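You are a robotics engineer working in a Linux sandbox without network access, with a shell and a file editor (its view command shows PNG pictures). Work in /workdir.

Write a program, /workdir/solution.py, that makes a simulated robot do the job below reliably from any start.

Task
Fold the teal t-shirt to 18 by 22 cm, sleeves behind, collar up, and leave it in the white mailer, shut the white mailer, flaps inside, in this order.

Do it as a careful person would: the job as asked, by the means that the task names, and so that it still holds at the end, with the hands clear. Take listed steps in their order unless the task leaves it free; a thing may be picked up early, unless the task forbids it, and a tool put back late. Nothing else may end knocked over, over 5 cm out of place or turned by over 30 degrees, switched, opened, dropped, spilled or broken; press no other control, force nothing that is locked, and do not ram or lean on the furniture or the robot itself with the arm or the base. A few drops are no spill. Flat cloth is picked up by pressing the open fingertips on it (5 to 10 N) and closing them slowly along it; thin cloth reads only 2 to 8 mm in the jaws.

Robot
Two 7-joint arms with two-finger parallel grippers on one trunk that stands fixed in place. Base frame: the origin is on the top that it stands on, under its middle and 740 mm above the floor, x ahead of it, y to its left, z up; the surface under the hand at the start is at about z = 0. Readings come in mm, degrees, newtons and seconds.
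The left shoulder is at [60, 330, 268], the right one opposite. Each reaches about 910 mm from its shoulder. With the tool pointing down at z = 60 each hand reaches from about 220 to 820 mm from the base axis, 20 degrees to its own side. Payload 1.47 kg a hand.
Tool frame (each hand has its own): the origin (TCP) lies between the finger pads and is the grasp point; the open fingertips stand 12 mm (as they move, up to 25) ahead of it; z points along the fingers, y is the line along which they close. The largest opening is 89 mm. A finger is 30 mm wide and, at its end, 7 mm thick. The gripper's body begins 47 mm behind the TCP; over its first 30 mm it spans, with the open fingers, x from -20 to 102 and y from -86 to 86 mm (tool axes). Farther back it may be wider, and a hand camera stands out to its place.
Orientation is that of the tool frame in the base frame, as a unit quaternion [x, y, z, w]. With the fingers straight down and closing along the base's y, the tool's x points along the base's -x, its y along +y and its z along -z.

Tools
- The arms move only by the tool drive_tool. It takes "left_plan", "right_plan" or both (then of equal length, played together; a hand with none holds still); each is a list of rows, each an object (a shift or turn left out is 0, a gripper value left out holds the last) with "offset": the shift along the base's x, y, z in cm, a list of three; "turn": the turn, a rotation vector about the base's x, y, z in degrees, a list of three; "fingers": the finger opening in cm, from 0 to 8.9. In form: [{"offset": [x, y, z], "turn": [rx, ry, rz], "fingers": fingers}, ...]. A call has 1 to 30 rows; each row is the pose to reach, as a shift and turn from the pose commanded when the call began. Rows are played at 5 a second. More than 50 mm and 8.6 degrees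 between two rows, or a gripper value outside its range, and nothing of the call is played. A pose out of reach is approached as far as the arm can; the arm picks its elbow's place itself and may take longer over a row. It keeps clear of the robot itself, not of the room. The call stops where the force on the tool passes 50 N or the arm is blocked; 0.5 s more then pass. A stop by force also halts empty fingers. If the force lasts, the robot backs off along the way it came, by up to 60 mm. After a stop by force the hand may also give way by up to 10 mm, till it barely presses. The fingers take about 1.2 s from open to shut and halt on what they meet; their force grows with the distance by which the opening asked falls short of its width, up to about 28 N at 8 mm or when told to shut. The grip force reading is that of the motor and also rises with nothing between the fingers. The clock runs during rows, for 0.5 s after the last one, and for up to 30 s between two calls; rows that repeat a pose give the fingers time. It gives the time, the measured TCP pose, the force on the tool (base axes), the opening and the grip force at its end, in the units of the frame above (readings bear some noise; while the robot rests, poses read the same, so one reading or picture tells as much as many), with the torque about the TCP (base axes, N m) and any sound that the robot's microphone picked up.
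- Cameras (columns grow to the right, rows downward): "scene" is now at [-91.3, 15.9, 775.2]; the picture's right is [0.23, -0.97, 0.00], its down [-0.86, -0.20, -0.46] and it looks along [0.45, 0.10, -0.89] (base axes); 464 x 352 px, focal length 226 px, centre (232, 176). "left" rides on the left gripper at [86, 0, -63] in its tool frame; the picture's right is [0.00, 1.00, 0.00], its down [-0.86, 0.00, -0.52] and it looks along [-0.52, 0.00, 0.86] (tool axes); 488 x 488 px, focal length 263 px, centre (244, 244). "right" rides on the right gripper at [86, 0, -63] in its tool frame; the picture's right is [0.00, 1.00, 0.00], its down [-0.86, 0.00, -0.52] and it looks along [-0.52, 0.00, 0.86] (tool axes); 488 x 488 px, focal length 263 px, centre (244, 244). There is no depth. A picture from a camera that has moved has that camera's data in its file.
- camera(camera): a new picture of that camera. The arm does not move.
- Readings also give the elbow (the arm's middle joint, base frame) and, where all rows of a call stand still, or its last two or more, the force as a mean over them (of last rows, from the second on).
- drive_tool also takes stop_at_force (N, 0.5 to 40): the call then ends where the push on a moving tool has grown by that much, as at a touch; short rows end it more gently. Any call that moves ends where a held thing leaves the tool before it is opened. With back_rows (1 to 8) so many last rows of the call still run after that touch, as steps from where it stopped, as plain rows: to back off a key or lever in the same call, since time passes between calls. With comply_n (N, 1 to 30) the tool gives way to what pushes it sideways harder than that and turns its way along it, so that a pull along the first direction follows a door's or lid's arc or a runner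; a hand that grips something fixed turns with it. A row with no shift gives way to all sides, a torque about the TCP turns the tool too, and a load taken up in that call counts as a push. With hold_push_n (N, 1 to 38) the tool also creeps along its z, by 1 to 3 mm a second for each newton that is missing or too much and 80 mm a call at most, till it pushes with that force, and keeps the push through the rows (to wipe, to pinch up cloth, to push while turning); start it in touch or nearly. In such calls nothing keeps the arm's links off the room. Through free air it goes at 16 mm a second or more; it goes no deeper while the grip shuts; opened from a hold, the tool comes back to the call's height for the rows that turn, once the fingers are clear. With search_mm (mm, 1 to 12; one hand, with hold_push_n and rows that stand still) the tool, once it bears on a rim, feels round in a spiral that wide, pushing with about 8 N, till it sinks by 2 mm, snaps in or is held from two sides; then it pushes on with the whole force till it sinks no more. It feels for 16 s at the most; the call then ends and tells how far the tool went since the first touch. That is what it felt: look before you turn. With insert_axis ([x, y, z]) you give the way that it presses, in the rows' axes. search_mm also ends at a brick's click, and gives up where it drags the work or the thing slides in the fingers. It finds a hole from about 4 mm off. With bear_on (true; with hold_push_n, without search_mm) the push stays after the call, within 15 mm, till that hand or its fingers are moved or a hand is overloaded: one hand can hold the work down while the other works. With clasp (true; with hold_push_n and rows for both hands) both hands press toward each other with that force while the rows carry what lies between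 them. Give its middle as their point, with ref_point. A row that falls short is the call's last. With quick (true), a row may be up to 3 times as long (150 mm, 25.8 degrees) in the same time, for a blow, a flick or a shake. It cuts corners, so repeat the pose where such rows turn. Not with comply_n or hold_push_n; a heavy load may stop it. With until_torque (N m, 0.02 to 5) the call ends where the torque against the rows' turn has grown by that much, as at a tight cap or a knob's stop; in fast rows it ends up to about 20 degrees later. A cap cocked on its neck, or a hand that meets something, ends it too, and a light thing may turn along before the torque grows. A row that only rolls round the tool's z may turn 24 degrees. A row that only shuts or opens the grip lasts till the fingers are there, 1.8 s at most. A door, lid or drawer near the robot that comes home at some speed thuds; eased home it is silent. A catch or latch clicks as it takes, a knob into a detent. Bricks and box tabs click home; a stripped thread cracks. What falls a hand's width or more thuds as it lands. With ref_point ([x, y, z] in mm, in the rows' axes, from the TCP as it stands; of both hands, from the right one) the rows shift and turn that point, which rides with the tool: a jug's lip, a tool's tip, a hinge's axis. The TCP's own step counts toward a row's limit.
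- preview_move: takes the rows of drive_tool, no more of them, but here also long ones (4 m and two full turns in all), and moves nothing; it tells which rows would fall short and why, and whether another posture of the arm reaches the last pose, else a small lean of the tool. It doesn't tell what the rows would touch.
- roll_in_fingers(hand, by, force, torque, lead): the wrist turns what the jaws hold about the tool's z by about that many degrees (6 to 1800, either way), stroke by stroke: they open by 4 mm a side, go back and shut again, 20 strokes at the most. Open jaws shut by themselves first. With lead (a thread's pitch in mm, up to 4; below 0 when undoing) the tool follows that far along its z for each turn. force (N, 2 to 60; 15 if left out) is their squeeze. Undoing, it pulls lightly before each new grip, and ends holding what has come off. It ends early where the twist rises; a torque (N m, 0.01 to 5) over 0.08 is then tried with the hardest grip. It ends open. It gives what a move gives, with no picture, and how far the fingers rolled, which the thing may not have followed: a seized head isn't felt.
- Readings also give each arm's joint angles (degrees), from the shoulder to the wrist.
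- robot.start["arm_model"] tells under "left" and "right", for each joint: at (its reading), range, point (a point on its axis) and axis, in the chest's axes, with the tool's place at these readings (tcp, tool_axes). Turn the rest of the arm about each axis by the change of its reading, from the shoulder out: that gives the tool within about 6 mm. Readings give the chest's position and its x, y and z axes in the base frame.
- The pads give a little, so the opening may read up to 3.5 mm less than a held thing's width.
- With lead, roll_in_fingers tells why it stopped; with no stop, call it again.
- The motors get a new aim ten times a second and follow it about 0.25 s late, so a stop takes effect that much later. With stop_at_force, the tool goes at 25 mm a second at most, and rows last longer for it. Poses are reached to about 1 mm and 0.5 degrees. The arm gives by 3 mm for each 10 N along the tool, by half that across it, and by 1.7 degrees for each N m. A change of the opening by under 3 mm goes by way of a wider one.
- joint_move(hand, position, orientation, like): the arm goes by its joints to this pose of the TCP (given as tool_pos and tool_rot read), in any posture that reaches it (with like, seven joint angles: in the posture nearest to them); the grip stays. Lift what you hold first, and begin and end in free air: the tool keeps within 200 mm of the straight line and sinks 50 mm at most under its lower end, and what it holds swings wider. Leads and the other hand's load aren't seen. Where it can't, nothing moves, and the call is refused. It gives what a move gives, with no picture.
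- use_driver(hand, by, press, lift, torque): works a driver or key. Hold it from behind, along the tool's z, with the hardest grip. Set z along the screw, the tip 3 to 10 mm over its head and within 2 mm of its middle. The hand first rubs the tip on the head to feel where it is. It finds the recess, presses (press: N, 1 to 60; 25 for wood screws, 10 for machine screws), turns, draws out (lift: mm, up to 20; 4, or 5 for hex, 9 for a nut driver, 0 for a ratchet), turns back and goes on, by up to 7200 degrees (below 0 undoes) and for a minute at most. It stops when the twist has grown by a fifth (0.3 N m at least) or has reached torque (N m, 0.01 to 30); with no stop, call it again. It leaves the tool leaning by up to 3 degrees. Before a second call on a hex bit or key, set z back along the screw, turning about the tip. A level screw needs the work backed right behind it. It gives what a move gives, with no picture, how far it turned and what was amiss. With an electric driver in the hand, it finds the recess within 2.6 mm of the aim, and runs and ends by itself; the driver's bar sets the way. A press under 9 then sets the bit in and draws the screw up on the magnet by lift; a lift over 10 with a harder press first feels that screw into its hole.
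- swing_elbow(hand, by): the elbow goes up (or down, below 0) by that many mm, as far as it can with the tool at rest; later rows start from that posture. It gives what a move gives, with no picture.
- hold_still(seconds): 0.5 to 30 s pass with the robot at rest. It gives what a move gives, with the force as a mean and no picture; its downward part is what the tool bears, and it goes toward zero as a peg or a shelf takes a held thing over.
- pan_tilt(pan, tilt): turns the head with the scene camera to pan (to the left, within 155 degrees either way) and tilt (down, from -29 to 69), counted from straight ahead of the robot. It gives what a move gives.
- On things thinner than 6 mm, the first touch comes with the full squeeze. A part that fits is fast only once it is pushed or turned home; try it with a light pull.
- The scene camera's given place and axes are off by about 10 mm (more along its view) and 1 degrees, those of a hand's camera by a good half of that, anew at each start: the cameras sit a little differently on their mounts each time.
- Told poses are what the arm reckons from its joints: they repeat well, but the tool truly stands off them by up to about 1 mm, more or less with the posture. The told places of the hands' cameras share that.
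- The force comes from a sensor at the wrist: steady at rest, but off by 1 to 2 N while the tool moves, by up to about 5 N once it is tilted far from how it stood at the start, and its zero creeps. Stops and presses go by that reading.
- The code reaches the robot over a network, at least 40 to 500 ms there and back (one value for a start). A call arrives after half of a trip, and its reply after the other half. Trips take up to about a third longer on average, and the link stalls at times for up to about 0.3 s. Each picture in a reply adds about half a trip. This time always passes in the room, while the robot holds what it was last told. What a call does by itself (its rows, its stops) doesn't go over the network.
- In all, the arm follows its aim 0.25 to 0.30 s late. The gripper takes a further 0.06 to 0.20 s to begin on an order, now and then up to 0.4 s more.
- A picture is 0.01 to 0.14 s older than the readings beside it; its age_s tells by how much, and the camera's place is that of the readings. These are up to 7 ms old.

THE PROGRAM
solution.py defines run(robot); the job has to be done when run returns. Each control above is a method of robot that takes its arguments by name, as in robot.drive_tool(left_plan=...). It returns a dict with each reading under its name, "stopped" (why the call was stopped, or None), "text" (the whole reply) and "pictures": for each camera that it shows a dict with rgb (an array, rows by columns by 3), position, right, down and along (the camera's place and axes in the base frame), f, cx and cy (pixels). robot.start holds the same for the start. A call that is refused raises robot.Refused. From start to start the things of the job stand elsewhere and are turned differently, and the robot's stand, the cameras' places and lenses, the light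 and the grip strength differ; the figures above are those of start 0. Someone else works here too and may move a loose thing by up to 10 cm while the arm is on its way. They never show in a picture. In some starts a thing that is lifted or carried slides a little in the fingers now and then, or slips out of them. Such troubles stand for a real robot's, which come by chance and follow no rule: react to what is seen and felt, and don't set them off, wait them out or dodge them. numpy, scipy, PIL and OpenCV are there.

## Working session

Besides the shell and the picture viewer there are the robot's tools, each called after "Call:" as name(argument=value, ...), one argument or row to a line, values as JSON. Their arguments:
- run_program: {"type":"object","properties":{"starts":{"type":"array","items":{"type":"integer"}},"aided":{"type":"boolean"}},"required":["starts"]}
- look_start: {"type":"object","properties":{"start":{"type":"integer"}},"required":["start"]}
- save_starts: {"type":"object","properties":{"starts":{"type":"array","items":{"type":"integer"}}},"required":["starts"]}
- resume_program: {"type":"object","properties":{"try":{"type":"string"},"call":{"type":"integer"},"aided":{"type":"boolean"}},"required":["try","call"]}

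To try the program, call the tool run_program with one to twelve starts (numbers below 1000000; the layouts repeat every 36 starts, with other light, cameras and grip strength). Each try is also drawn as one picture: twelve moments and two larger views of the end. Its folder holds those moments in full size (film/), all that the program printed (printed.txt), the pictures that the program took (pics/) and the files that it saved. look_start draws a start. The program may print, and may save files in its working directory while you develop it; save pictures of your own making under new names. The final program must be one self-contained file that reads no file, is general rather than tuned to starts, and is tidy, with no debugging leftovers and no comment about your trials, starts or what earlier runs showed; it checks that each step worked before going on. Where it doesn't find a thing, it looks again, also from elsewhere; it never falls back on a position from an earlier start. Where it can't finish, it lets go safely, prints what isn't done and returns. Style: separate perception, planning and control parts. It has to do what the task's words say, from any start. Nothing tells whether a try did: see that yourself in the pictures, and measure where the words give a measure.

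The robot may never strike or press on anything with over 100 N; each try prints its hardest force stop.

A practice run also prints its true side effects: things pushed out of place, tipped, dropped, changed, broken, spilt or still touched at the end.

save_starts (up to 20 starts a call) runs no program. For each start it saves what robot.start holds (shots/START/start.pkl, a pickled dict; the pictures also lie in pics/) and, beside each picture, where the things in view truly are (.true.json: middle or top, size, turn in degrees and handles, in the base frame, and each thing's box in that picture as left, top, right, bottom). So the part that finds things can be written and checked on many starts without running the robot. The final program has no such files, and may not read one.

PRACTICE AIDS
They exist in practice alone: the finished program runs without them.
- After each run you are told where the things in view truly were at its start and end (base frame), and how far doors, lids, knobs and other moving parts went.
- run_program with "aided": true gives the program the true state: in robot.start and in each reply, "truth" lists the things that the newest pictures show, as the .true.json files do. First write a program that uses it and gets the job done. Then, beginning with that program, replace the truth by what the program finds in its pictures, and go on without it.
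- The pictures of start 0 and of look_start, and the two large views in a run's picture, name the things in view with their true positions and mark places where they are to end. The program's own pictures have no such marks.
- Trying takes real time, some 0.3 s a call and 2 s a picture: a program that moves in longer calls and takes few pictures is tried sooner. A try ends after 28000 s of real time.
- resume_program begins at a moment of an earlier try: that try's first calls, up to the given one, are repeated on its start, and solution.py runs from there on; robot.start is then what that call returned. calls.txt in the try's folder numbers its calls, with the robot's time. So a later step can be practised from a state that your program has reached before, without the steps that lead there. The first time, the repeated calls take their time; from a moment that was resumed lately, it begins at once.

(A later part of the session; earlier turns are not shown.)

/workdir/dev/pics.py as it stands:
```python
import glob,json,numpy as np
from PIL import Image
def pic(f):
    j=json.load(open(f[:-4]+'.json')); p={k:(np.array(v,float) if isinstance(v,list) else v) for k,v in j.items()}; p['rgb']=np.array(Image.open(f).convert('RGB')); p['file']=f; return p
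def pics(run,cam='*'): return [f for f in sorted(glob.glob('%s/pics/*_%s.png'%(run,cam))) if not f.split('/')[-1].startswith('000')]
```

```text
truly, parts that move: white mailer right lid wing turns from 90 (shut) to 0 (open) degrees: -0 at the start, -0.3 to 172 on the way, 89.6 at the end; white mailer tuck flap turns from 90 (shut) to 0 (open) degrees: 0 at the start, 0 to 172 on the way, 103.3 at the end; white mailer right wall top turns from 90 (shut) to 0 (open) degrees: 89.6 at the start, 89.6 to 89.6 on the way, 89.6 at the end; white mailer lid turns from 90 (shut) to 0 (open) degrees: -0 at the start, -0.7 to 90.4 on the way, 90.4 at the end; white mailer right inner wall turns from 90 (shut) to 0 (open) degrees: 89.7 at the start, 89.7 to 89.7 on the way, 89.7 at the end; white mailer right outer wall turns from 90 (shut) to 0 (open) degrees: 89.5 at the start, 89.5 to 89.5 on the way, 89.5 at the end; white mailer front wall turns from 90 (shut) to 0 (open) degrees: 90 at the start, 89.6 to 90 on the way, 89.6 at the end; white mailer back wall turns from 90 (shut) to 0 (open) degrees: 90 at the start, 89.9 to 91.1 on the way, 91.1 at the end
The shirt lies in the shut mailer, folded to 186 by 221 mm.

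start 111: the program ran to its end; ended at 457 s after 156 calls; force stops 0; side effects: none; picture: runs/031_start111/film.png
truly, at the start (base frame, mm): white mailer inside top [361.0, 335.0, 3.0], turned 91.0 degrees; teal t-shirt middle [178.0, -54.0, 26.0], its own corners (two of the hem, then the upper outer ends) [[160.0, -46.0, 1.0], [194.0, -105.0, 1.0], [216.0, -141.0, 5.0], [112.0, 19.0, 1.0]], the middle of its top edge [178.0, -169.0, 1.0], 24% lying open; white mailer middle [365.0, 335.0, 2.0], turned 91.0 degrees; white mailer tuck flap middle [249.0, 334.0, 310.0], turned to -0.0 degrees (shut 90.0, open 0.0); white mailer right lid wing middle [249.0, 488.0, 180.0], turned to -0.0 degrees (shut 90.0, open 0.0); white mailer lid middle [250.0, 334.0, 172.0], turned to -0.4 degrees (shut 90.0, open 0.0); white mailer right wall top middle [364.0, 475.0, 60.0], turned to 89.6 degrees (shut 90.0, open 0.0); white mailer right inner wall middle [364.0, 471.0, 31.0], turned to 89.7 degrees (shut 90.0, open 0.0); white mailer right outer wall middle [364.0, 478.0, 31.0], turned to 89.5 degrees (shut 90.0, open 0.0); white mailer left lid wing middle [252.0, 180.0, 180.0], turned to -0.0 degrees (shut 90.0, open 0.0); white mailer back wall middle [251.0, 334.0, 31.0], turned to 90.0 degrees (shut 90.0, open 0.0); white mailer front wall middle [479.0, 336.0, 30.0], turned to 90.0 degrees (shut 90.0, open 0.0); white mailer left wall top middle [366.0, 195.0, 60.0], turned to 89.6 degrees (shut 90.0, open 0.0); white mailer left inner wall middle [366.0, 199.0, 31.0], turned to 89.7 degrees (shut 90.0, open 0.0); pencil tin middle [345.0, 710.0, 8.0], turned 86.0 degrees; white mailer left outer wall middle [366.0, 191.0, 31.0], turned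 to 89.5 degrees (shut 90.0, open 0.0)
truly, at the end (base frame, mm): white mailer left wall top middle [359.0, 198.0, 60.0], turned to 90.3 degrees (shut 90.0, open 0.0); white mailer left outer wall middle [359.0, 195.0, 31.0], turned to 89.6 degrees (shut 90.0, open 0.0); white mailer left lid wing middle [365.0, 206.0, 34.0], turned to 88.5 degrees (shut 90.0, open 0.0); white mailer left inner wall middle [359.0, 202.0, 31.0], turned to 89.4 degrees (shut 90.0, open 0.0); white mailer lid middle [355.0, 338.0, 57.0], turned to 90.4 degrees (shut 90.0, open 0.0); white mailer tuck flap middle [461.0, 340.0, 29.0], turned to 103.3 degrees (shut 90.0, open 0.0); white mailer front wall middle [470.0, 340.0, 30.0], turned to 89.4 degrees (shut 90.0, open 0.0); white mailer back wall middle [243.0, 336.0, 31.0], turned to 91.1 degrees (shut 90.0, open 0.0); white mailer right wall top middle [353.0, 478.0, 60.0], turned to 89.6 degrees (shut 90.0, open 0.0); white mailer right lid wing middle [360.0, 470.0, 34.0], turned to 90.4 degrees (shut 90.0, open 0.0); white mailer right inner wall middle [353.0, 474.0, 31.0], turned to 89.7 degrees (shut 90.0, open 0.0); white mailer right outer wall middle [353.0, 482.0, 31.0], turned to 89.5 degrees (shut 90.0, open 0.0)
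truly, parts that move: white mailer tuck flap turns from 90 (shut) to 0 (open) degrees: -0 at the start, -0 to 172 on the way, 103.3 at the end; white mailer right lid wing turns from 90 (shut) to 0 (open) degrees: -0 at the start, -0 to 172 on the way, 90.4 at the end; white mailer lid turns from 90 (shut) to 0 (open) degrees: -0.4 at the start, -0.7 to 90.4 on the way, 90.4 at the end; white mailer right wall top turns from 90 (shut) to 0 (open) degrees: 89.6 at the start, 89.6 to 89.6 on the way, 89.6 at the end; white mailer right inner wall turns from 90 (shut) to 0 (open) degrees: 89.7 at the start, 89.7 to 89.7 on the way, 89.7 at the end; white mailer right outer wall turns from 90 (shut) to 0 (open) degrees: 89.5 at the start, 89.5 to 89.5 on the way, 89.5 at the end; white mailer left lid wing turns from 90 (shut) to 0 (open) degrees: -0 at the start, -0.7 to 95.4 on the way, 88.5 at the end; white mailer back wall turns from 90 (shut) to 0 (open) degrees: 90 at the start, 89.9 to 91.1 on the way, 91.1 at the end
The shirt lies in the shut mailer, folded to 193 by 222 mm.

start 112: the program ran to its end; ended at 386 s after 134 calls; force stops 0; side effects: none; picture: runs/031_start112/film.png
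truly, at the start (base frame, mm): white mailer inside top [341.0, 451.0, 3.0], turned 82.0 degrees; teal t-shirt middle [178.0, -54.0, 26.0], its own corners (two of the hem, then the upper outer ends) [[160.0, -46.0, 1.0], [194.0, -105.0, 1.0], [216.0, -141.0, 5.0], [112.0, 19.0, 1.0]], the middle of its top edge [178.0, -169.0, 1.0], 24% lying open; white mailer middle [345.0, 451.0, 2.0], turned 82.0 degrees; white mailer tuck flap middle [232.0, 467.0, 310.0], turned to 0.0 degrees (shut 90.0, open 0.0); white mailer lid middle [232.0, 467.0, 172.0], turned to -0.0 degrees (shut 90.0, open 0.0); white mailer right lid wing middle [254.0, 619.0, 180.0], turned to -0.0 degrees (shut 90.0, open 0.0); white mailer left lid wing middle [211.0, 314.0, 180.0], turned to -0.0 degrees (shut 90.0, open 0.0); white mailer right wall top middle [365.0, 590.0, 60.0], turned to 89.6 degrees (shut 90.0, open 0.0); white mailer right inner wall middle [364.0, 586.0, 31.0], turned to 89.7 degrees (shut 90.0, open 0.0); white mailer right outer wall middle [365.0, 593.0, 31.0], turned to 89.5 degrees (shut 90.0, open 0.0); white mailer front wall middle [458.0, 435.0, 30.0], turned to 90.0 degrees (shut 90.0, open 0.0); white mailer left wall top middle [326.0, 312.0, 60.0], turned to 89.6 degrees (shut 90.0, open 0.0); white mailer back wall middle [232.0, 467.0, 31.0], turned to 90.0 degrees (shut 90.0, open 0.0); white mailer left inner wall middle [326.0, 316.0, 31.0], turned to 89.7 degrees (shut 90.0, open 0.0); white mailer left outer wall middle [325.0, 309.0, 31.0], turned to 89.5 degrees (shut 90.0, open 0.0); white mailer left back ear middle [265.0, 321.0, 29.0], turned to 89.8 degrees (shut 90.0, open 0.0)
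truly, at the end (base frame, mm): white mailer left wall top middle [358.0, 207.0, 60.0], turned to 90.3 degrees (shut 90.0, open 0.0); white mailer left outer wall middle [359.0, 203.0, 31.0], turned to 89.6 degrees (shut 90.0, open 0.0); white mailer left lid wing middle [365.0, 214.0, 34.0], turned to 88.5 degrees (shut 90.0, open 0.0); white mailer left inner wall middle [358.0, 210.0, 31.0], turned to 89.5 degrees (shut 90.0, open 0.0); white mailer lid middle [354.0, 347.0, 57.0], turned to 90.4 degrees (shut 90.0, open 0.0); white mailer tuck flap middle [459.0, 350.0, 29.0], turned to 103.3 degrees (shut 90.0, open 0.0); white mailer front wall middle [469.0, 350.0, 30.0], turned to 89.4 degrees (shut 90.0, open 0.0); white mailer back wall middle [241.0, 343.0, 31.0], turned to 91.1 degrees (shut 90.0, open 0.0); white mailer right wall top middle [350.0, 487.0, 60.0], turned to 89.6 degrees (shut 90.0, open 0.0); white mailer right lid wing middle [357.0, 478.0, 34.0], turned to 91.2 degrees (shut 90.0, open 0.0); white mailer right inner wall middle [350.0, 483.0, 31.0], turned to 89.7 degrees (shut 90.0, open 0.0); white mailer right outer wall middle [350.0, 490.0, 31.0], turned to 89.5 degrees (shut 90.0, open 0.0)
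truly, parts that move: white mailer tuck flap turns from 90 (shut) to 0 (open) degrees: 0 at the start, 0 to 172 on the way, 103.3 at the end; white mailer lid turns from 90 (shut) to 0 (open) degrees: -0 at the start, -0.8 to 90.4 on the way, 90.4 at the end; white mailer right lid wing turns from 90 (shut) to 0 (open) degrees: -0 at the start, -0 to 172 on the way, 91.2 at the end; white mailer left lid wing turns from 90 (shut) to 0 (open) degrees: -0 at the start, -0.9 to 96.2 on the way, 88.5 at the end; white mailer right wall top turns from 90 (shut) to 0 (open) degrees: 89.6 at the start, 89.6 to 89.6 on the way, 89.6 at the end; white mailer right inner wall turns from 90 (shut) to 0 (open) degrees: 89.7 at the start, 89.7 to 89.7 on the way, 89.7 at the end; white mailer right outer wall turns from 90 (shut) to 0 (open) degrees: 89.5 at the start, 89.5 to 89.5 on the way, 89.5 at the end; white mailer front wall turns from 90 (shut) to 0 (open) degrees: 90 at the start, 89.4 to 90 on the way, 89.4 at the end
The shirt lies in the shut mailer, folded to 166 by 217 mm.

start 113: the program ran to its end; ended at 411 s after 153 calls; force stops 0; side effects: none; picture: runs/031_start113/film.png
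truly, at the start (base frame, mm): white mailer inside top [316.0, 330.0, 3.0], turned 90.0 degrees; teal t-shirt middle [178.0, -104.0, 26.0], its own corners (two of the hem, then the upper outer ends) [[160.0, -96.0, 1.0], [194.0, -155.0, 1.0], [216.0, -191.0, 5.0], [112.0, -31.0, 1.0]], the middle of its top edge [178.0, -219.0, 1.0], 24% lying open; white mailer middle [320.0, 330.0, 2.0], turned 90.0 degrees; white mailer right wall top middle [320.0, 470.0, 60.0], turned to 89.6 degrees (shut 90.0, open 0.0); white mailer right lid wing middle [206.0, 484.0, 180.0], turned to -0.0 degrees (shut 90.0, open 0.0); white mailer left wall top middle [320.0, 190.0, 60.0], turned to 89.6 degrees (shut 90.0, open 0.0); white mailer left front ear middle [381.0, 190.0, 29.0], turned to 89.8 degrees (shut 90.0, open 0.0); white mailer tuck flap middle [206.0, 330.0, 310.0], turned to 0.0 degrees (shut 90.0, open 0.0); white mailer right inner wall middle [320.0, 466.0, 31.0], turned to 89.7 degrees (shut 90.0, open 0.0); white mailer right outer wall middle [320.0, 474.0, 31.0], turned to 89.5 degrees (shut 90.0, open 0.0); white mailer left lid wing middle [206.0, 176.0, 180.0], turned to -0.0 degrees (shut 90.0, open 0.0); white mailer front wall middle [434.0, 330.0, 30.0], turned to 90.0 degrees (shut 90.0, open 0.0); white mailer left outer wall middle [320.0, 186.0, 31.0], turned to 89.5 degrees (shut 90.0, open 0.0); white mailer left inner wall middle [320.0, 194.0, 31.0], turned to 89.7 degrees (shut 90.0, open 0.0); white mailer lid middle [206.0, 330.0, 172.0], turned to -0.0 degrees (shut 90.0, open 0.0); pencil tin middle [345.0, 660.0, 8.0], turned 86.0 degrees
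truly, at the end (base frame, mm): white mailer left wall top middle [364.0, 195.0, 60.0], turned to 90.4 degrees (shut 90.0, open 0.0); white mailer left outer wall middle [364.0, 191.0, 31.0], turned to 89.6 degrees (shut 90.0, open 0.0); white mailer left lid wing middle [370.0, 202.0, 34.0], turned to 88.2 degrees (shut 90.0, open 0.0); white mailer left inner wall middle [363.0, 198.0, 31.0], turned to 89.6 degrees (shut 90.0, open 0.0); white mailer lid middle [358.0, 335.0, 57.0], turned to 90.4 degrees (shut 90.0, open 0.0); white mailer tuck flap middle [463.0, 339.0, 29.0], turned to 103.3 degrees (shut 90.0, open 0.0); white mailer front wall middle [472.0, 339.0, 30.0], turned to 89.6 degrees (shut 90.0, open 0.0); white mailer back wall middle [245.0, 330.0, 31.0], turned to 91.1 degrees (shut 90.0, open 0.0); white mailer right wall top middle [353.0, 475.0, 60.0], turned to 89.6 degrees (shut 90.0, open 0.0); white mailer right lid wing middle [360.0, 467.0, 34.0], turned to 89.4 degrees (shut 90.0, open 0.0); white mailer right inner wall middle [353.0, 471.0, 31.0], turned to 89.7 degrees (shut 90.0, open 0.0); white mailer right outer wall middle [352.0, 478.0, 31.0], turned to 89.5 degrees (shut 90.0, open 0.0)
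truly, parts that move: white mailer right wall top turns from 90 (shut) to 0 (open) degrees: 89.6 at the start, 89.6 to 89.6 on the way, 89.6 at the end; white mailer right lid wing turns from 90 (shut) to 0 (open) degrees: -0 at the start, -0.5 to 172 on the way, 89.4 at the end; white mailer left wall top turns from 90 (shut) to 0 (open) degrees: 89.6 at the start, 89.6 to 90.4 on the way, 90.4 at the end; white mailer left front ear turns from 90 (shut) to 0 (open) degrees: 89.8 at the start, 89.8 to 89.8 on the way, 89.8 at the end; white mailer tuck flap turns from 90 (shut) to 0 (open) degrees: 0 at the start, 0 to 172 on the way, 103.3 at the end; white mailer right inner wall turns from 90 (shut) to 0 (open) degrees: 89.7 at the start, 89.7 to 89.7 on the way, 89.7 at the end; white mailer right outer wall turns from 90 (shut) to 0 (open) degrees: 89.5 at the start, 89.5 to 89.5 on the way, 89.5 at the end; white mailer left lid wing turns from 90 (shut) to 0 (open) degrees: -0 at the start, -0.7 to 93.9 on the way, 88.2 at the end
The shirt lies in the shut mailer, folded to 184 by 212 mm.

start 2024: the program ran to its end; ended at 368 s after 134 calls; force stops 0; side effects: none; picture: runs/031_start2024/film.png
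truly, at the start (base frame, mm): white mailer inside top [316.0, 380.0, 3.0], turned 90.0 degrees; teal t-shirt middle [178.0, -54.0, 26.0], its own corners (two of the hem, then the upper outer ends) [[160.0, -46.0, 1.0], [194.0, -105.0, 1.0], [216.0, -141.0, 5.0], [112.0, 19.0, 1.0]], the middle of its top edge [178.0, -169.0, 1.0], 24% lying open; white mailer middle [320.0, 380.0, 2.0], turned 90.0 degrees; white mailer right wall top middle [320.0, 520.0, 60.0], turned to 89.6 degrees (shut 90.0, open 0.0); white mailer tuck flap middle [206.0, 380.0, 310.0], turned to 0.0 degrees (shut 90.0, open 0.0); white mailer front wall middle [434.0, 380.0, 30.0], turned to 90.0 degrees (shut 90.0, open 0.0); white mailer lid middle [206.0, 380.0, 172.0], turned to -0.0 degrees (shut 90.0, open 0.0); white mailer right inner wall middle [320.0, 516.0, 31.0], turned to 89.7 degrees (shut 90.0, open 0.0); white mailer right outer wall middle [320.0, 523.0, 31.0], turned to 89.5 degrees (shut 90.0, open 0.0); white mailer left wall top middle [320.0, 240.0, 60.0], turned to 89.6 degrees (shut 90.0, open 0.0); white mailer left front ear middle [381.0, 240.0, 29.0], turned to 89.8 degrees (shut 90.0, open 0.0); white mailer left lid wing middle [206.0, 226.0, 180.0], turned to -0.0 degrees (shut 90.0, open 0.0); white mailer back wall middle [206.0, 380.0, 31.0], turned to 90.0 degrees (shut 90.0, open 0.0); white mailer left inner wall middle [320.0, 244.0, 31.0], turned to 89.7 degrees (shut 90.0, open 0.0); white mailer left outer wall middle [320.0, 236.0, 31.0], turned to 89.5 degrees (shut 90.0, open 0.0); pencil tin middle [345.0, 710.0, 8.0], turned 86.0 degrees
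truly, at the end (base frame, mm): white mailer left wall top middle [353.0, 207.0, 60.0], turned to 89.9 degrees (shut 90.0, open 0.0); white mailer left outer wall middle [354.0, 204.0, 31.0], turned to 89.5 degrees (shut 90.0, open 0.0); white mailer left lid wing middle [360.0, 215.0, 34.0], turned to 88.8 degrees (shut 90.0, open 0.0); white mailer left inner wall middle [353.0, 211.0, 31.0], turned to 89.6 degrees (shut 90.0, open 0.0); white mailer lid middle [351.0, 347.0, 57.0], turned to 90.4 degrees (shut 90.0, open 0.0); white mailer tuck flap middle [456.0, 349.0, 29.0], turned to 103.3 degrees (shut 90.0, open 0.0); white mailer front wall middle [465.0, 349.0, 30.0], turned to 89.5 degrees (shut 90.0, open 0.0); white mailer back wall middle [238.0, 345.0, 31.0], turned to 91.1 degrees (shut 90.0, open 0.0); white mailer right wall top middle [349.0, 488.0, 60.0], turned to 89.6 degrees (shut 90.0, open 0.0); white mailer right lid wing middle [356.0, 480.0, 34.0], turned to 89.8 degrees (shut 90.0, open 0.0); white mailer right inner wall middle [349.0, 484.0, 31.0], turned to 89.7 degrees (shut 90.0, open 0.0); white mailer right outer wall middle [349.0, 491.0, 31.0], turned to 89.5 degrees (shut 90.0, open 0.0)
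truly, parts that move: white mailer right wall top turns from 90 (shut) to 0 (open) degrees: 89.6 at the start, 89.6 to 89.6 on the way, 89.6 at the end; white mailer tuck flap turns from 90 (shut) to 0 (open) degrees: 0 at the start, 0 to 172 on the way, 103.3 at the end; white mailer front wall turns from 90 (shut) to 0 (open) degrees: 90 at the start, 89.5 to 90 on the way, 89.5 at the end; white mailer lid turns from 90 (shut) to 0 (open) degrees: -0 at the start, -0.7 to 90.4 on the way, 90.4 at the end; white mailer right inner wall turns from 90 (shut) to 0 (open) degrees: 89.7 at the start, 89.7 to 89.7 on the way, 89.7 at the end; white mailer right outer wall turns from 90 (shut) to 0 (open) degrees: 89.5 at the start, 89.5 to 89.5 on the way, 89.5 at the end; white mailer left wall top turns from 90 (shut) to 0 (open) degrees: 89.6 at the start, 89.6 to 89.9 on the way, 89.9 at the end; white mailer left front ear turns from 90 (shut) to 0 (open) degrees: 89.8 at the start, 89.8 to 89.8 on the way, 89.8 at the end
The shirt lies in the shut mailer, folded to 193 by 215 mm.

start 31415: the program ran to its end; ended at 439 s after 153 calls; force stops 0; side effects: none; picture: runs/031_start31415/film.png
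truly, at the start (base frame, mm): white mailer inside top [316.0, 380.0, 3.0], turned 90.0 degrees; teal t-shirt middle [178.0, -54.0, 26.0], its own corners (two of the hem, then the upper outer ends) [[160.0, -46.0, 1.0], [194.0, -105.0, 1.0], [216.0, -141.0, 5.0], [112.0, 19.0, 1.0]], the middle of its top edge [178.0, -169.0, 1.0], 24% lying open; white mailer middle [320.0, 380.0, 2.0], turned 90.0 degrees; white mailer tuck flap middle [206.0, 380.0, 310.0], turned to 0.0 degrees (shut 90.0, open 0.0); white mailer right lid wing middle [206.0, 534.0, 180.0], turned to -0.0 degrees (shut 90.0, open 0.0); white mailer lid middle [206.0, 380.0, 172.0], turned to -0.0 degrees (shut 90.0, open 0.0); white mailer left lid wing middle [206.0, 226.0, 180.0], turned to -0.0 degrees (shut 90.0, open 0.0); white mailer right wall top middle [320.0, 520.0, 60.0], turned to 89.6 degrees (shut 90.0, open 0.0); white mailer right inner wall middle [320.0, 516.0, 31.0], turned to 89.7 degrees (shut 90.0, open 0.0); white mailer right outer wall middle [320.0, 524.0, 31.0], turned to 89.5 degrees (shut 90.0, open 0.0); white mailer left wall top middle [320.0, 240.0, 60.0], turned to 89.6 degrees (shut 90.0, open 0.0); white mailer left outer wall middle [320.0, 236.0, 31.0], turned to 89.5 degrees (shut 90.0, open 0.0); white mailer left inner wall middle [320.0, 244.0, 31.0], turned to 89.7 degrees (shut 90.0, open 0.0); white mailer front wall middle [434.0, 380.0, 30.0], turned to 90.0 degrees (shut 90.0, open 0.0); white mailer left back ear middle [259.0, 240.0, 29.0], turned to 89.8 degrees (shut 90.0, open 0.0); white mailer back wall middle [206.0, 380.0, 31.0], turned to 90.0 degrees (shut 90.0, open 0.0)
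truly, at the end (base frame, mm): white mailer left wall top middle [360.0, 177.0, 60.0], turned to 89.7 degrees (shut 90.0, open 0.0); white mailer left lid wing middle [367.0, 185.0, 37.0], turned to 88.9 degrees (shut 90.0, open 0.0); white mailer left outer wall middle [360.0, 174.0, 31.0], turned to 89.5 degrees (shut 90.0, open 0.0); white mailer left inner wall middle [359.0, 181.0, 31.0], turned to 89.6 degrees (shut 90.0, open 0.0); white mailer lid middle [357.0, 317.0, 59.0], turned to 89.1 degrees (shut 90.0, open 0.0); white mailer tuck flap middle [464.0, 319.0, 33.0], turned to 99.3 degrees (shut 90.0, open 0.0); white mailer front wall middle [471.0, 319.0, 30.0], turned to 89.4 degrees (shut 90.0, open 0.0); white mailer back wall middle [244.0, 315.0, 31.0], turned to 91.1 degrees (shut 90.0, open 0.0); white mailer right wall top middle [354.0, 457.0, 60.0], turned to 89.6 degrees (shut 90.0, open 0.0); white mailer right lid wing middle [362.0, 449.0, 37.0], turned to 90.9 degrees (shut 90.0, open 0.0); white mailer right inner wall middle [354.0, 453.0, 31.0], turned to 89.7 degrees (shut 90.0, open 0.0); white mailer right outer wall middle [354.0, 461.0, 31.0], turned to 89.5 degrees (shut 90.0, open 0.0)
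truly, parts that move: white mailer tuck flap turns from 90 (shut) to 0 (open) degrees: 0 at the start, 0 to 172 on the way, 99.3 at the end; white mailer right lid wing turns from 90 (shut) to 0 (open) degrees: -0 at the start, -0 to 172 on the way, 90.9 at the end; white mailer lid turns from 90 (shut) to 0 (open) degrees: -0 at the start, -0.6 to 89.7 on the way, 89.1 at the end; white mailer left lid wing turns from 90 (shut) to 0 (open) degrees: -0 at the start, -1.5 to 100 on the way, 88.9 at the end; white mailer right wall top turns from 90 (shut) to 0 (open) degrees: 89.6 at the start, 89.6 to 89.6 on the way, 89.6 at the end; white mailer right inner wall turns from 90 (shut) to 0 (open) degrees: 89.7 at the start, 89.7 to 89.7 on the way, 89.7 at the end; white mailer right outer wall turns from 90 (shut) to 0 (open) degrees: 89.5 at the start, 89.5 to 89.5 on the way, 89.5 at the end; white mailer left wall top turns from 90 (shut) to 0 (open) degrees: 89.6 at the start, 89.6 to 89.7 on the way, 89.7 at the end
The shirt lies in the shut mailer, folded to 171 by 206 mm.

start 99999: the program ran to its end; ended at 411 s after 135 calls; force stops 0; side effects: none; picture: runs/031_start99999/film.png
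truly, at the start (base frame, mm): white mailer inside top [316.0, 380.0, 3.0], turned 90.0 degrees; teal t-shirt middle [178.0, -54.0, 26.0], its own corners (two of the hem, then the upper outer ends) [[160.0, -46.0, 1.0], [194.0, -105.0, 1.0], [216.0, -141.0, 5.0], [112.0, 19.0, 1.0]], the middle of its top edge [178.0, -169.0, 1.0], 24% lying open; white mailer middle [320.0, 380.0, 2.0], turned 90.0 degrees; white mailer tuck flap middle [206.0, 380.0, 310.0], turned to 0.0 degrees (shut 90.0, open 0.0); white mailer right lid wing middle [206.0, 534.0, 180.0], turned to -0.0 degrees (shut 90.0, open 0.0); white mailer right wall top middle [320.0, 520.0, 60.0], turned to 89.6 degrees (shut 90.0, open 0.0); white mailer lid middle [206.0, 380.0, 172.0], turned to -0.0 degrees (shut 90.0, open 0.0); white mailer right inner wall middle [320.0, 516.0, 31.0], turned to 89.7 degrees (shut 90.0, open 0.0); white mailer right outer wall middle [320.0, 523.0, 31.0], turned to 89.5 degrees (shut 90.0, open 0.0); white mailer front wall middle [434.0, 380.0, 30.0], turned to 90.0 degrees (shut 90.0, open 0.0); white mailer back wall middle [206.0, 380.0, 31.0], turned to 90.0 degrees (shut 90.0, open 0.0); white mailer left wall top middle [320.0, 240.0, 60.0], turned to 89.6 degrees (shut 90.0, open 0.0); white mailer left lid wing middle [206.0, 226.0, 180.0], turned to -0.0 degrees (shut 90.0, open 0.0); white mailer left front ear middle [381.0, 240.0, 29.0], turned to 89.8 degrees (shut 90.0, open 0.0); pencil tin middle [345.0, 710.0, 8.0], turned 86.0 degrees; white mailer left inner wall middle [320.0, 244.0, 31.0], turned to 89.7 degrees (shut 90.0, open 0.0)
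truly, at the end (base frame, mm): white mailer left wall top middle [357.0, 204.0, 60.0], turned to 90.5 degrees (shut 90.0, open 0.0); white mailer left outer wall middle [357.0, 200.0, 31.0], turned to 89.6 degrees (shut 90.0, open 0.0); white mailer left lid wing middle [364.0, 211.0, 34.0], turned to 88.1 degrees (shut 90.0, open 0.0); white mailer left inner wall middle [357.0, 207.0, 31.0], turned to 89.6 degrees (shut 90.0, open 0.0); white mailer lid middle [353.0, 344.0, 57.0], turned to 90.4 degrees (shut 90.0, open 0.0); white mailer tuck flap middle [458.0, 347.0, 29.0], turned to 103.3 degrees (shut 90.0, open 0.0); white mailer front wall middle [468.0, 347.0, 30.0], turned to 89.3 degrees (shut 90.0, open 0.0); white mailer back wall middle [240.0, 341.0, 31.0], turned to 91.1 degrees (shut 90.0, open 0.0); white mailer right wall top middle [350.0, 484.0, 60.0], turned to 89.6 degrees (shut 90.0, open 0.0); white mailer right lid wing middle [357.0, 476.0, 34.0], turned to 91.0 degrees (shut 90.0, open 0.0); white mailer right inner wall middle [350.0, 480.0, 31.0], turned to 89.7 degrees (shut 90.0, open 0.0); white mailer right outer wall middle [350.0, 487.0, 31.0], turned to 89.5 degrees (shut 90.0, open 0.0)
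truly, parts that move: white mailer tuck flap turns from 90 (shut) to 0 (open) degrees: 0 at the start, 0 to 172 on the way, 103.3 at the end; white mailer right lid wing turns from 90 (shut) to 0 (open) degrees: -0 at the start, -0.3 to 172 on the way, 91 at the end; white mailer right wall top turns from 90 (shut) to 0 (open) degrees: 89.6 at the start, 89.6 to 89.6 on the way, 89.6 at the end; white mailer lid turns from 90 (shut) to 0 (open) degrees: -0 at the start, -0.6 to 90.4 on the way, 90.4 at the end; white mailer right inner wall turns from 90 (shut) to 0 (open) degrees: 89.7 at the start, 89.7 to 89.7 on the way, 89.7 at the end; white mailer right outer wall turns from 90 (shut) to 0 (open) degrees: 89.5 at the start, 89.5 to 89.5 on the way, 89.5 at the end; white mailer front wall turns from 90 (shut) to 0 (open) degrees: 90 at the start, 89.3 to 90 on the way, 89.3 at the end; white mailer back wall turns from 90 (shut) to 0 (open) degrees: 90 at the start, 89.9 to 91.1 on the way, 91.1 at the end
The shirt lies in the shut mailer, folded to 177 by 224 mm.

start 650000: the program ran to its end; ended at 1002 s after 335 calls; force stops 0; side effects: none; picture: runs/031_start650000/film.png
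truly, at the start (base frame, mm): teal t-shirt middle [178.0, -54.0, 26.0], its own corners (two of the hem, then the upper outer ends) [[160.0, -46.0, 1.0], [194.0, -105.0, 1.0], [216.0, -141.0, 5.0], [112.0, 19.0, 1.0]], the middle of its top edge [178.0, -169.0, 1.0], 24% lying open; white mailer middle [320.0, 380.0, 2.0], turned 90.0 degrees; white mailer tuck flap middle [206.0, 380.0, 310.0], turned to 0.0 degrees (shut 90.0, open 0.0); white mailer lid middle [206.0, 380.0, 172.0], turned to -0.0 degrees (shut 90.0, open 0.0); white mailer left lid wing middle [206.0, 226.0, 180.0], turned to -0.0 degrees (shut 90.0, open 0.0); white mailer right lid wing middle [206.0, 534.0, 180.0], turned to -0.0 degrees (shut 90.0, open 0.0); white mailer back wall middle [206.0, 380.0, 31.0], turned to 90.0 degrees (shut 90.0, open 0.0); white mailer left wall top middle [320.0, 240.0, 60.0], turned to 89.6 degrees (shut 90.0, open 0.0); white mailer left outer wall middle [320.0, 236.0, 31.0], turned to 89.5 degrees (shut 90.0, open 0.0); white mailer right outer wall middle [320.0, 524.0, 31.0], turned to 89.5 degrees (shut 90.0, open 0.0); white mailer front wall middle [434.0, 380.0, 30.0], turned to 90.0 degrees (shut 90.0, open 0.0); cable box middle [265.0, 710.0, 9.0], turned 90.0 degrees
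truly, at the end (base frame, mm): white mailer inside top [360.0, 455.0, 3.0], turned 85.0 degrees; teal t-shirt middle [321.0, -21.0, 7.0], its own corners (two of the hem, then the upper outer ends) [[131.0, -148.0, 11.0], [162.0, 17.0, 28.0], [435.0, 80.0, 16.0], [428.0, -190.0, 17.0]], the middle of its top edge [513.0, -2.0, -12.0], 65% lying open; white mailer middle [364.0, 454.0, 2.0], turned 85.0 degrees; white mailer tuck flap middle [251.0, 463.0, 310.0], turned to 0.0 degrees (shut 90.0, open 0.0); white mailer left lid wing middle [239.0, 310.0, 180.0], turned to -0.0 degrees (shut 90.0, open 0.0); white mailer lid middle [251.0, 463.0, 172.0], turned to 0.0 degrees (shut 90.0, open 0.0); white mailer left wall top middle [353.0, 315.0, 60.0], turned to 89.6 degrees (shut 90.0, open 0.0); white mailer left outer wall middle [353.0, 311.0, 31.0], turned to 89.5 degrees (shut 90.0, open 0.0); white mailer left inner wall middle [354.0, 318.0, 31.0], turned to 89.7 degrees (shut 90.0, open 0.0); white mailer front wall middle [478.0, 445.0, 30.0], turned to 89.8 degrees (shut 90.0, open 0.0)
truly, parts that move: white mailer tuck flap turns from 90 (shut) to 0 (open) degrees: 0 at the start, 0 to 0 on the way, 0 at the end; white mailer lid turns from 90 (shut) to 0 (open) degrees: -0 at the start, -0.4 to -0 on the way, 0 at the end; white mailer left lid wing turns from 90 (shut) to 0 (open) degrees: -0 at the start, -0 to -0 on the way, -0 at the end; white mailer right lid wing turns from 90 (shut) to 0 (open) degrees: -0 at the start, -0 to -0 on the way, -0 at the end; white mailer back wall turns from 90 (shut) to 0 (open) degrees: 90 at the start, 90 to 90 on the way, 90 at the end; white mailer left wall top turns from 90 (shut) to 0 (open) degrees: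 89.6 at the start, 89.6 to 89.6 on the way, 89.6 at the end; white mailer left outer wall turns from 90 (shut) to 0 (open) degrees: 89.5 at the start, 89.5 to 89.5 on the way, 89.5 at the end; white mailer right outer wall turns from 90 (shut) to 0 (open) degrees: 89.5 at the start, 89.5 to 89.5 on the way, 89.5 at the end
Folding anew, as the strip is not of the right width
Folding anew, as the shirt would not lie flat
Not done: fold the shirt, lay it in the mailer, shut the mailer (the first side did not stay folded).

start 424242: the program ran to its end; ended at 513 s after 164 calls; force stops 0; side effects: none; picture: runs/031_start424242/film.png
truly, at the start (base frame, mm): white mailer inside top [316.0, 380.0, 3.0], turned 90.0 degrees; teal t-shirt middle [178.0, -54.0, 26.0], its own corners (two of the hem, then the upper outer ends) [[160.0, -46.0, 1.0], [194.0, -105.0, 1.0], [216.0, -141.0, 5.0], [112.0, 19.0, 1.0]], the middle of its top edge [178.0, -169.0, 1.0], 24% lying open; white mailer middle [320.0, 380.0, 2.0], turned 90.0 degrees; white mailer tuck flap middle [206.0, 380.0, 310.0], turned to 0.0 degrees (shut 90.0, open 0.0); white mailer lid middle [206.0, 380.0, 172.0], turned to -0.0 degrees (shut 90.0, open 0.0); white mailer right wall top middle [320.0, 520.0, 60.0], turned to 89.6 degrees (shut 90.0, open 0.0); white mailer left lid wing middle [206.0, 226.0, 180.0], turned to -0.0 degrees (shut 90.0, open 0.0); white mailer left wall top middle [320.0, 240.0, 60.0], turned to 89.6 degrees (shut 90.0, open 0.0); white mailer front wall middle [434.0, 380.0, 30.0], turned to 90.0 degrees (shut 90.0, open 0.0); white mailer right inner wall middle [320.0, 516.0, 31.0], turned to 89.7 degrees (shut 90.0, open 0.0); white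 mailer left outer wall middle [320.0, 236.0, 31.0], turned to 89.5 degrees (shut 90.0, open 0.0); white mailer left inner wall middle [320.0, 244.0, 31.0], turned to 89.7 degrees (shut 90.0, open 0.0); white mailer back wall middle [206.0, 380.0, 31.0], turned to 90.0 degrees (shut 90.0, open 0.0); pencil tin middle [345.0, 710.0, 8.0], turned 86.0 degrees
truly, at the end (base frame, mm): white mailer left wall top middle [360.0, 191.0, 60.0], turned to 90.0 degrees (shut 90.0, open 0.0); white mailer left outer wall middle [360.0, 188.0, 31.0], turned to 89.5 degrees (shut 90.0, open 0.0); white mailer left lid wing middle [367.0, 199.0, 34.0], turned to 88.6 degrees (shut 90.0, open 0.0); white mailer left inner wall middle [360.0, 195.0, 31.0], turned to 89.6 degrees (shut 90.0, open 0.0); white mailer lid middle [357.0, 331.0, 57.0], turned to 90.4 degrees (shut 90.0, open 0.0); white mailer tuck flap middle [462.0, 333.0, 29.0], turned to 103.3 degrees (shut 90.0, open 0.0); white mailer front wall middle [471.0, 333.0, 30.0], turned to 89.3 degrees (shut 90.0, open 0.0); white mailer back wall middle [244.0, 329.0, 31.0], turned to 91.1 degrees (shut 90.0, open 0.0); white mailer right wall top middle [354.0, 471.0, 60.0], turned to 89.6 degrees (shut 90.0, open 0.0); white mailer right lid wing middle [361.0, 463.0, 34.0], turned to 91.2 degrees (shut 90.0, open 0.0); white mailer right inner wall middle [354.0, 467.0, 31.0], turned to 89.7 degrees (shut 90.0, open 0.0); white mailer right outer wall middle [354.0, 475.0, 31.0], turned to 89.5 degrees (shut 90.0, open 0.0)
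truly, parts that move: white mailer tuck flap turns from 90 (shut) to 0 (open) degrees: 0 at the start, 0 to 172 on the way, 103.3 at the end; white mailer lid turns from 90 (shut) to 0 (open) degrees: -0 at the start, -0.4 to 90.4 on the way, 90.4 at the end; white mailer right wall top turns from 90 (shut) to 0 (open) degrees: 89.6 at the start, 89.6 to 89.6 on the way, 89.6 at the end; white mailer left lid wing turns from 90 (shut) to 0 (open) degrees: -0 at the start, -0.7 to 97.9 on the way, 88.6 at the end; white mailer left wall top turns from 90 (shut) to 0 (open) degrees: 89.6 at the start, 89.6 to 90 on the way, 90 at the end; white mailer front wall turns from 90 (shut) to 0 (open) degrees: 90 at the start, 89.3 to 90 on the way, 89.3 at the end; white mailer right inner wall turns from 90 (shut) to 0 (open) degrees: 89.7 at the start, 89.7 to 89.7 on the way, 89.7 at the end; white mailer left outer wall turns from 90 (shut) to 0 (open) degrees: 89.5 at the start, 89.5 to 89.5 on the way, 89.5 at the end
The shirt lies in the shut mailer, folded to 171 by 225 mm.

start 7001: the program ran to its end; ended at 422 s after 153 calls; force stops 0; side effects: none; picture: runs/031_start7001/film.png
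truly, at the start (base frame, mm): white mailer inside top [316.0, 380.0, 3.0], turned 90.0 degrees; teal t-shirt middle [178.0, -54.0, 26.0], its own corners (two of the hem, then the upper outer ends) [[160.0, -46.0, 1.0], [194.0, -105.0, 1.0], [216.0, -141.0, 5.0], [112.0, 19.0, 1.0]], the middle of its top edge [178.0, -169.0, 1.0], 24% lying open; white mailer middle [320.0, 380.0, 2.0], turned 90.0 degrees; white mailer tuck flap middle [206.0, 380.0, 310.0], turned to 0.0 degrees (shut 90.0, open 0.0); white mailer lid middle [206.0, 380.0, 172.0], turned to -0.0 degrees (shut 90.0, open 0.0); white mailer right wall top middle [320.0, 520.0, 60.0], turned to 89.6 degrees (shut 90.0, open 0.0); white mailer right inner wall middle [320.0, 516.0, 31.0], turned to 89.7 degrees (shut 90.0, open 0.0); white mailer right outer wall middle [320.0, 523.0, 31.0], turned to 89.5 degrees (shut 90.0, open 0.0); white mailer left wall top middle [320.0, 240.0, 60.0], turned to 89.6 degrees (shut 90.0, open 0.0); white mailer left lid wing middle [206.0, 226.0, 180.0], turned to -0.0 degrees (shut 90.0, open 0.0); white mailer left outer wall middle [320.0, 236.0, 31.0], turned to 89.5 degrees (shut 90.0, open 0.0); white mailer left inner wall middle [320.0, 244.0, 31.0], turned to 89.7 degrees (shut 90.0, open 0.0); white mailer front wall middle [434.0, 380.0, 30.0], turned to 90.0 degrees (shut 90.0, open 0.0); white mailer back wall middle [206.0, 380.0, 31.0], turned to 90.0 degrees (shut 90.0, open 0.0); pencil tin middle [345.0, 710.0, 8.0], turned 86.0 degrees; cable box middle [265.0, 710.0, 9.0], turned 90.0 degrees
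truly, at the end (base frame, mm): white mailer left wall top middle [356.0, 196.0, 60.0], turned to 89.9 degrees (shut 90.0, open 0.0); white mailer left outer wall middle [356.0, 193.0, 31.0], turned to 89.5 degrees (shut 90.0, open 0.0); white mailer left lid wing middle [362.0, 204.0, 34.0], turned to 88.8 degrees (shut 90.0, open 0.0); white mailer left inner wall middle [356.0, 200.0, 31.0], turned to 89.5 degrees (shut 90.0, open 0.0); white mailer lid middle [354.0, 336.0, 57.0], turned to 90.4 degrees (shut 90.0, open 0.0); white mailer tuck flap middle [460.0, 337.0, 29.0], turned to 103.3 degrees (shut 90.0, open 0.0); white mailer front wall middle [469.0, 337.0, 30.0], turned to 89.5 degrees (shut 90.0, open 0.0); white mailer back wall middle [241.0, 335.0, 31.0], turned to 91.1 degrees (shut 90.0, open 0.0); white mailer right wall top middle [354.0, 476.0, 60.0], turned to 89.6 degrees (shut 90.0, open 0.0); white mailer right lid wing middle [361.0, 468.0, 34.0], turned to 90.5 degrees (shut 90.0, open 0.0); white mailer right inner wall middle [354.0, 473.0, 31.0], turned to 89.7 degrees (shut 90.0, open 0.0); white mailer right outer wall middle [354.0, 480.0, 31.0], turned to 89.5 degrees (shut 90.0, open 0.0)
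truly, parts that move: white mailer tuck flap turns from 90 (shut) to 0 (open) degrees: 0 at the start, 0 to 172 on the way, 103.3 at the end; white mailer lid turns from 90 (shut) to 0 (open) degrees: -0 at the start, -0.6 to 90.4 on the way, 90.4 at the end; white mailer right wall top turns from 90 (shut) to 0 (open) degrees: 89.6 at the start, 89.6 to 89.6 on the way, 89.6 at the end; white mailer right inner wall turns from 90 (shut) to 0 (open) degrees: 89.7 at the start, 89.7 to 89.7 on the way, 89.7 at the end; white mailer right outer wall turns from 90 (shut) to 0 (open) degrees: 89.5 at the start, 89.5 to 89.5 on the way, 89.5 at the end; white mailer left wall top turns from 90 (shut) to 0 (open) degrees: 89.6 at the start, 89.6 to 89.9 on the way, 89.9 at the end; white mailer left lid wing turns from 90 (shut) to 0 (open) degrees: -0 at the start, -0.8 to 98.1 on the way, 88.8 at the end; white mailer left outer wall turns from 90 (shut) to 0 (open) degrees: 89.5 at the start, 89.5 to 89.5 on the way, 89.5 at the end
The shirt lies in the shut mailer, folded to 184 by 215 mm.
```

```bash
cd /workdir && python3 dev/final.py pics/m.png 4 runs/031_start{108,109,110,111,112,113,2024,31415,99999,424242,7001}
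```

```text
031_start108 176 x 221 h85 [[176.0, 216.0], [176.0, 226.0]] filled 0.97
031_start109 196 x 211 h91 [[196.0, 208.0], [196.0, 213.0]] filled 0.93
031_start110 185 x 222 h85 [[185.0, 218.0], [185.0, 227.0]] filled 0.97
031_start111 194 x 222 h81 [[194.0, 218.0], [194.0, 226.0]] filled 0.94
031_start112 165 x 217 h92 [[165.0, 213.0], [165.0, 222.0]] filled 0.97
031_start113 185 x 213 h90 [[185.0, 215.0], [186.0, 212.0]] filled 0.97
031_start2024 192 x 216 h84 [[191.0, 210.0], [192.0, 221.0]] filled 0.94
031_start31415 171 x 206 h96 [[171.0, 206.0], [171.0, 206.0]] filled 0.99
031_start99999 178 x 224 h79 [[179.0, 221.0], [177.0, 227.0]] filled 0.98
031_start424242 172 x 224 h85 [[172.0, 223.0], [172.0, 225.0]] filled 0.98
031_start7001 182 x 215 h92 [[182.0, 215.0], [183.0, 216.0]] filled 0.97
```

View /workdir/pics/m.png

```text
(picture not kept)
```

```bash
cd /workdir && for s in 108 109 110 111 112 113 2024 31415 99999 650000 424242 7001; do python3 dev/replay.py dev/solution_031.py runs/031_start$s > /tmp/rp_$s.txt 2>&1 & done; wait; cat /tmp/rp_{108,109,110,111,112,113,2024,31415,99999,424242,7001,650000}.txt; cat dev/seq.py
```

```text
== runs/031_start108
025 tips; 047 hem; 061 [no miss 3408/800 a87 hem [124 -11]]; 061 shoulders; 074 tips; 090 shoulders; 101 hem; 107 SWAP; 120 [OK miss 1008/1800 a89 hem [113 -11]]; 120 dv 28; 135 strip 162 158 158 152 end 417; 142 half end 236 w 156; CHECK [168. 214.]; CHECK [176. 221.]; 
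== runs/031_start109
024 tips; 045 tips; 067 shoulders; 077 hem; 083 SWAP; 097 [OK miss 384/1300 a88 hem [122  -1]]; 097 dv 20; 111 strip 162 160 158 149 end 438; 119 half end 244 w 162; CHECK [170. 208.]; CHECK [195. 212.]; 
== runs/031_start110
024 tips; 045 hem; 059 [OK miss 48/800 a84 hem [101   1]]; 059 dv 7; 075 strip 174 169 164 159 end 444; 083 half end 236 w 170; CHECK [176. 210.]; CHECK [186. 221.]; 
== runs/031_start111
024 tips; 046 tips; 066 shoulders; 078 hem; 090 [OK miss 0/1300 a89 hem [106 -20]]; 090 dv -5; 105 strip 195 172 165 153 end 451; 112 half end 233 w 177; CHECK [190. 222.]; CHECK [193. 222.]; 
== runs/031_start112
024 tips; 046 hem; 061 [OK miss 0/800 a87 hem [101   1]]; 061 dv -2; 077 strip 164 160 158 158 end 447; 084 half end 239 w 160; CHECK [167. 218.]; CHECK [166. 217.]; 
== runs/031_start113
024 tips; 046 hem; 061 [no miss 816/800 a87 hem [115  -5]]; 061 shoulders; 071 hem; 083 [OK miss 0/1300 a87 hem [102 -11]]; 083 dv -4; 099 strip 172 168 164 158 end 446; 107 half end 240 w 168; CHECK [178. 210.]; CHECK [184. 212.]; 
== runs/031_start2024
024 tips; 046 hem; 061 [OK miss 176/800 a88 hem [119  -9]]; 061 dv 20; 076 strip 170 166 162 162 end 449; 084 half end 245 w 168; CHECK [179. 218.]; CHECK [193. 215.]; 
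== runs/031_start31415
024 tips; 047 hem; 061 [no miss 1568/800 a90 hem [104  -7]]; 061 shoulders; 072 hem; 084 [OK miss 320/1300 a87 hem [111 -11]]; 084 dv 18; 100 strip 162 162 161 161 end 441; 108 half end 239 w 166; CHECK [166. 206.]; CHECK [171. 206.]; 
== runs/031_start99999
025 tips; 048 hem; 062 [OK miss 64/800 a88 hem [107  -7]]; 062 dv 4; 078 strip 167 166 163 158 end 435; 086 half end 241 w 164; CHECK [178. 224.]; CHECK [177. 224.]; 
== runs/031_start424242
025 tips; 047 tips; 069 shoulders; 079 hem; 085 SWAP; 099 [OK miss 1120/1300 a89 hem [118 -11]]; 099 dv 32; 113 strip 164 160 160 152 end 422; 122 half end 232 w 158; CHECK [164. 203.]; CHECK [171. 225.]; 
== runs/031_start7001
024 tips; 046 hem; 059 [no miss 2448/800 a91 hem [113 -18]]; 059 shoulders; 070 hem; 082 [OK miss 0/1300 a90 hem [102 -22]]; 082 dv -8; 098 strip 170 164 160 158 end 453; 106 half end 238 w 164; CHECK [178. 208.]; CHECK [184. 215.]; 
== runs/031_start650000
024 tips; 044 tips; 064 shoulders; 075 hem; 087 [no miss 2368/1300 a89 hem [131   0]]; 087 shoulders; 098 hem; 108 [OK miss 480/1800 a89 hem [132 -15]]; 108 dv 40; Folding anew, as the strip is not of the right width
131 tips; 148 hem; 154 SWAP; 169 [no miss 45456/800 a72 hem [137  15]]; 169 hem; 174 SWAP; 186 [no miss 14256/1050 a85 hem [164 -61]]; 186 tips; 201 tips; 215 tips; 231 shoulders; 240 hem; 245 SWAP; 258 [no miss 4368/2300 a93 hem [121 -39]]; 258 hem; 267 [no miss 6064/2550 a90 hem [123 -21]]; 267 tips; 282 shoulders; 291 hem; 296 SWAP; 307 [no miss 5040/3300 a92 hem [119 -29]]; 307 shoulders; 316 hem; Folding anew, as the shirt would not lie flat
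330 hem; 339 [OK miss 544/550 a89 hem [124 -17]]; 339 dv 35; Not done: fold the shirt, lay it in the mailer, shut the mailer (the first side did not stay folded).

"""right surveys and scene pictures of a run: seq.py out cols run first last"""
import sys,numpy as np,cv2
sys.path.insert(0,'/workdir/dev')
from rect import top; from pics import *
ims=[]
for f in pics(sys.argv[3]):
    n=int(f.split('/')[-1][:3])
    if not int(sys.argv[4])<=n<=int(sys.argv[5]) or 'left' in f: continue
    p=pic(f)
    if 'scene' in f: im=cv2.resize(np.clip(255*(p['rgb'][60:250,170:408]/255)**.75,0,255).astype(np.uint8),(272,216))
    elif abs(p['position'][2]-480)<8: im=top({'pic':p},.4)
    else: continue
    cv2.putText(im,str(n),(3,14),0,.5,(255,0,0),1); ims.append(im)
c=int(sys.argv[2])
while len(ims)%c: ims.append(ims[0]*0)
cv2.imwrite(sys.argv[1],np.vstack([np.hstack(ims[i:i+c]) for i in range(0,len(ims),c)])[...,::-1])
```

```bash
cd /workdir && python3 dev/seq.py pics/m.png 7 runs/031_start650000 20 400
```

```text
(no output)
```

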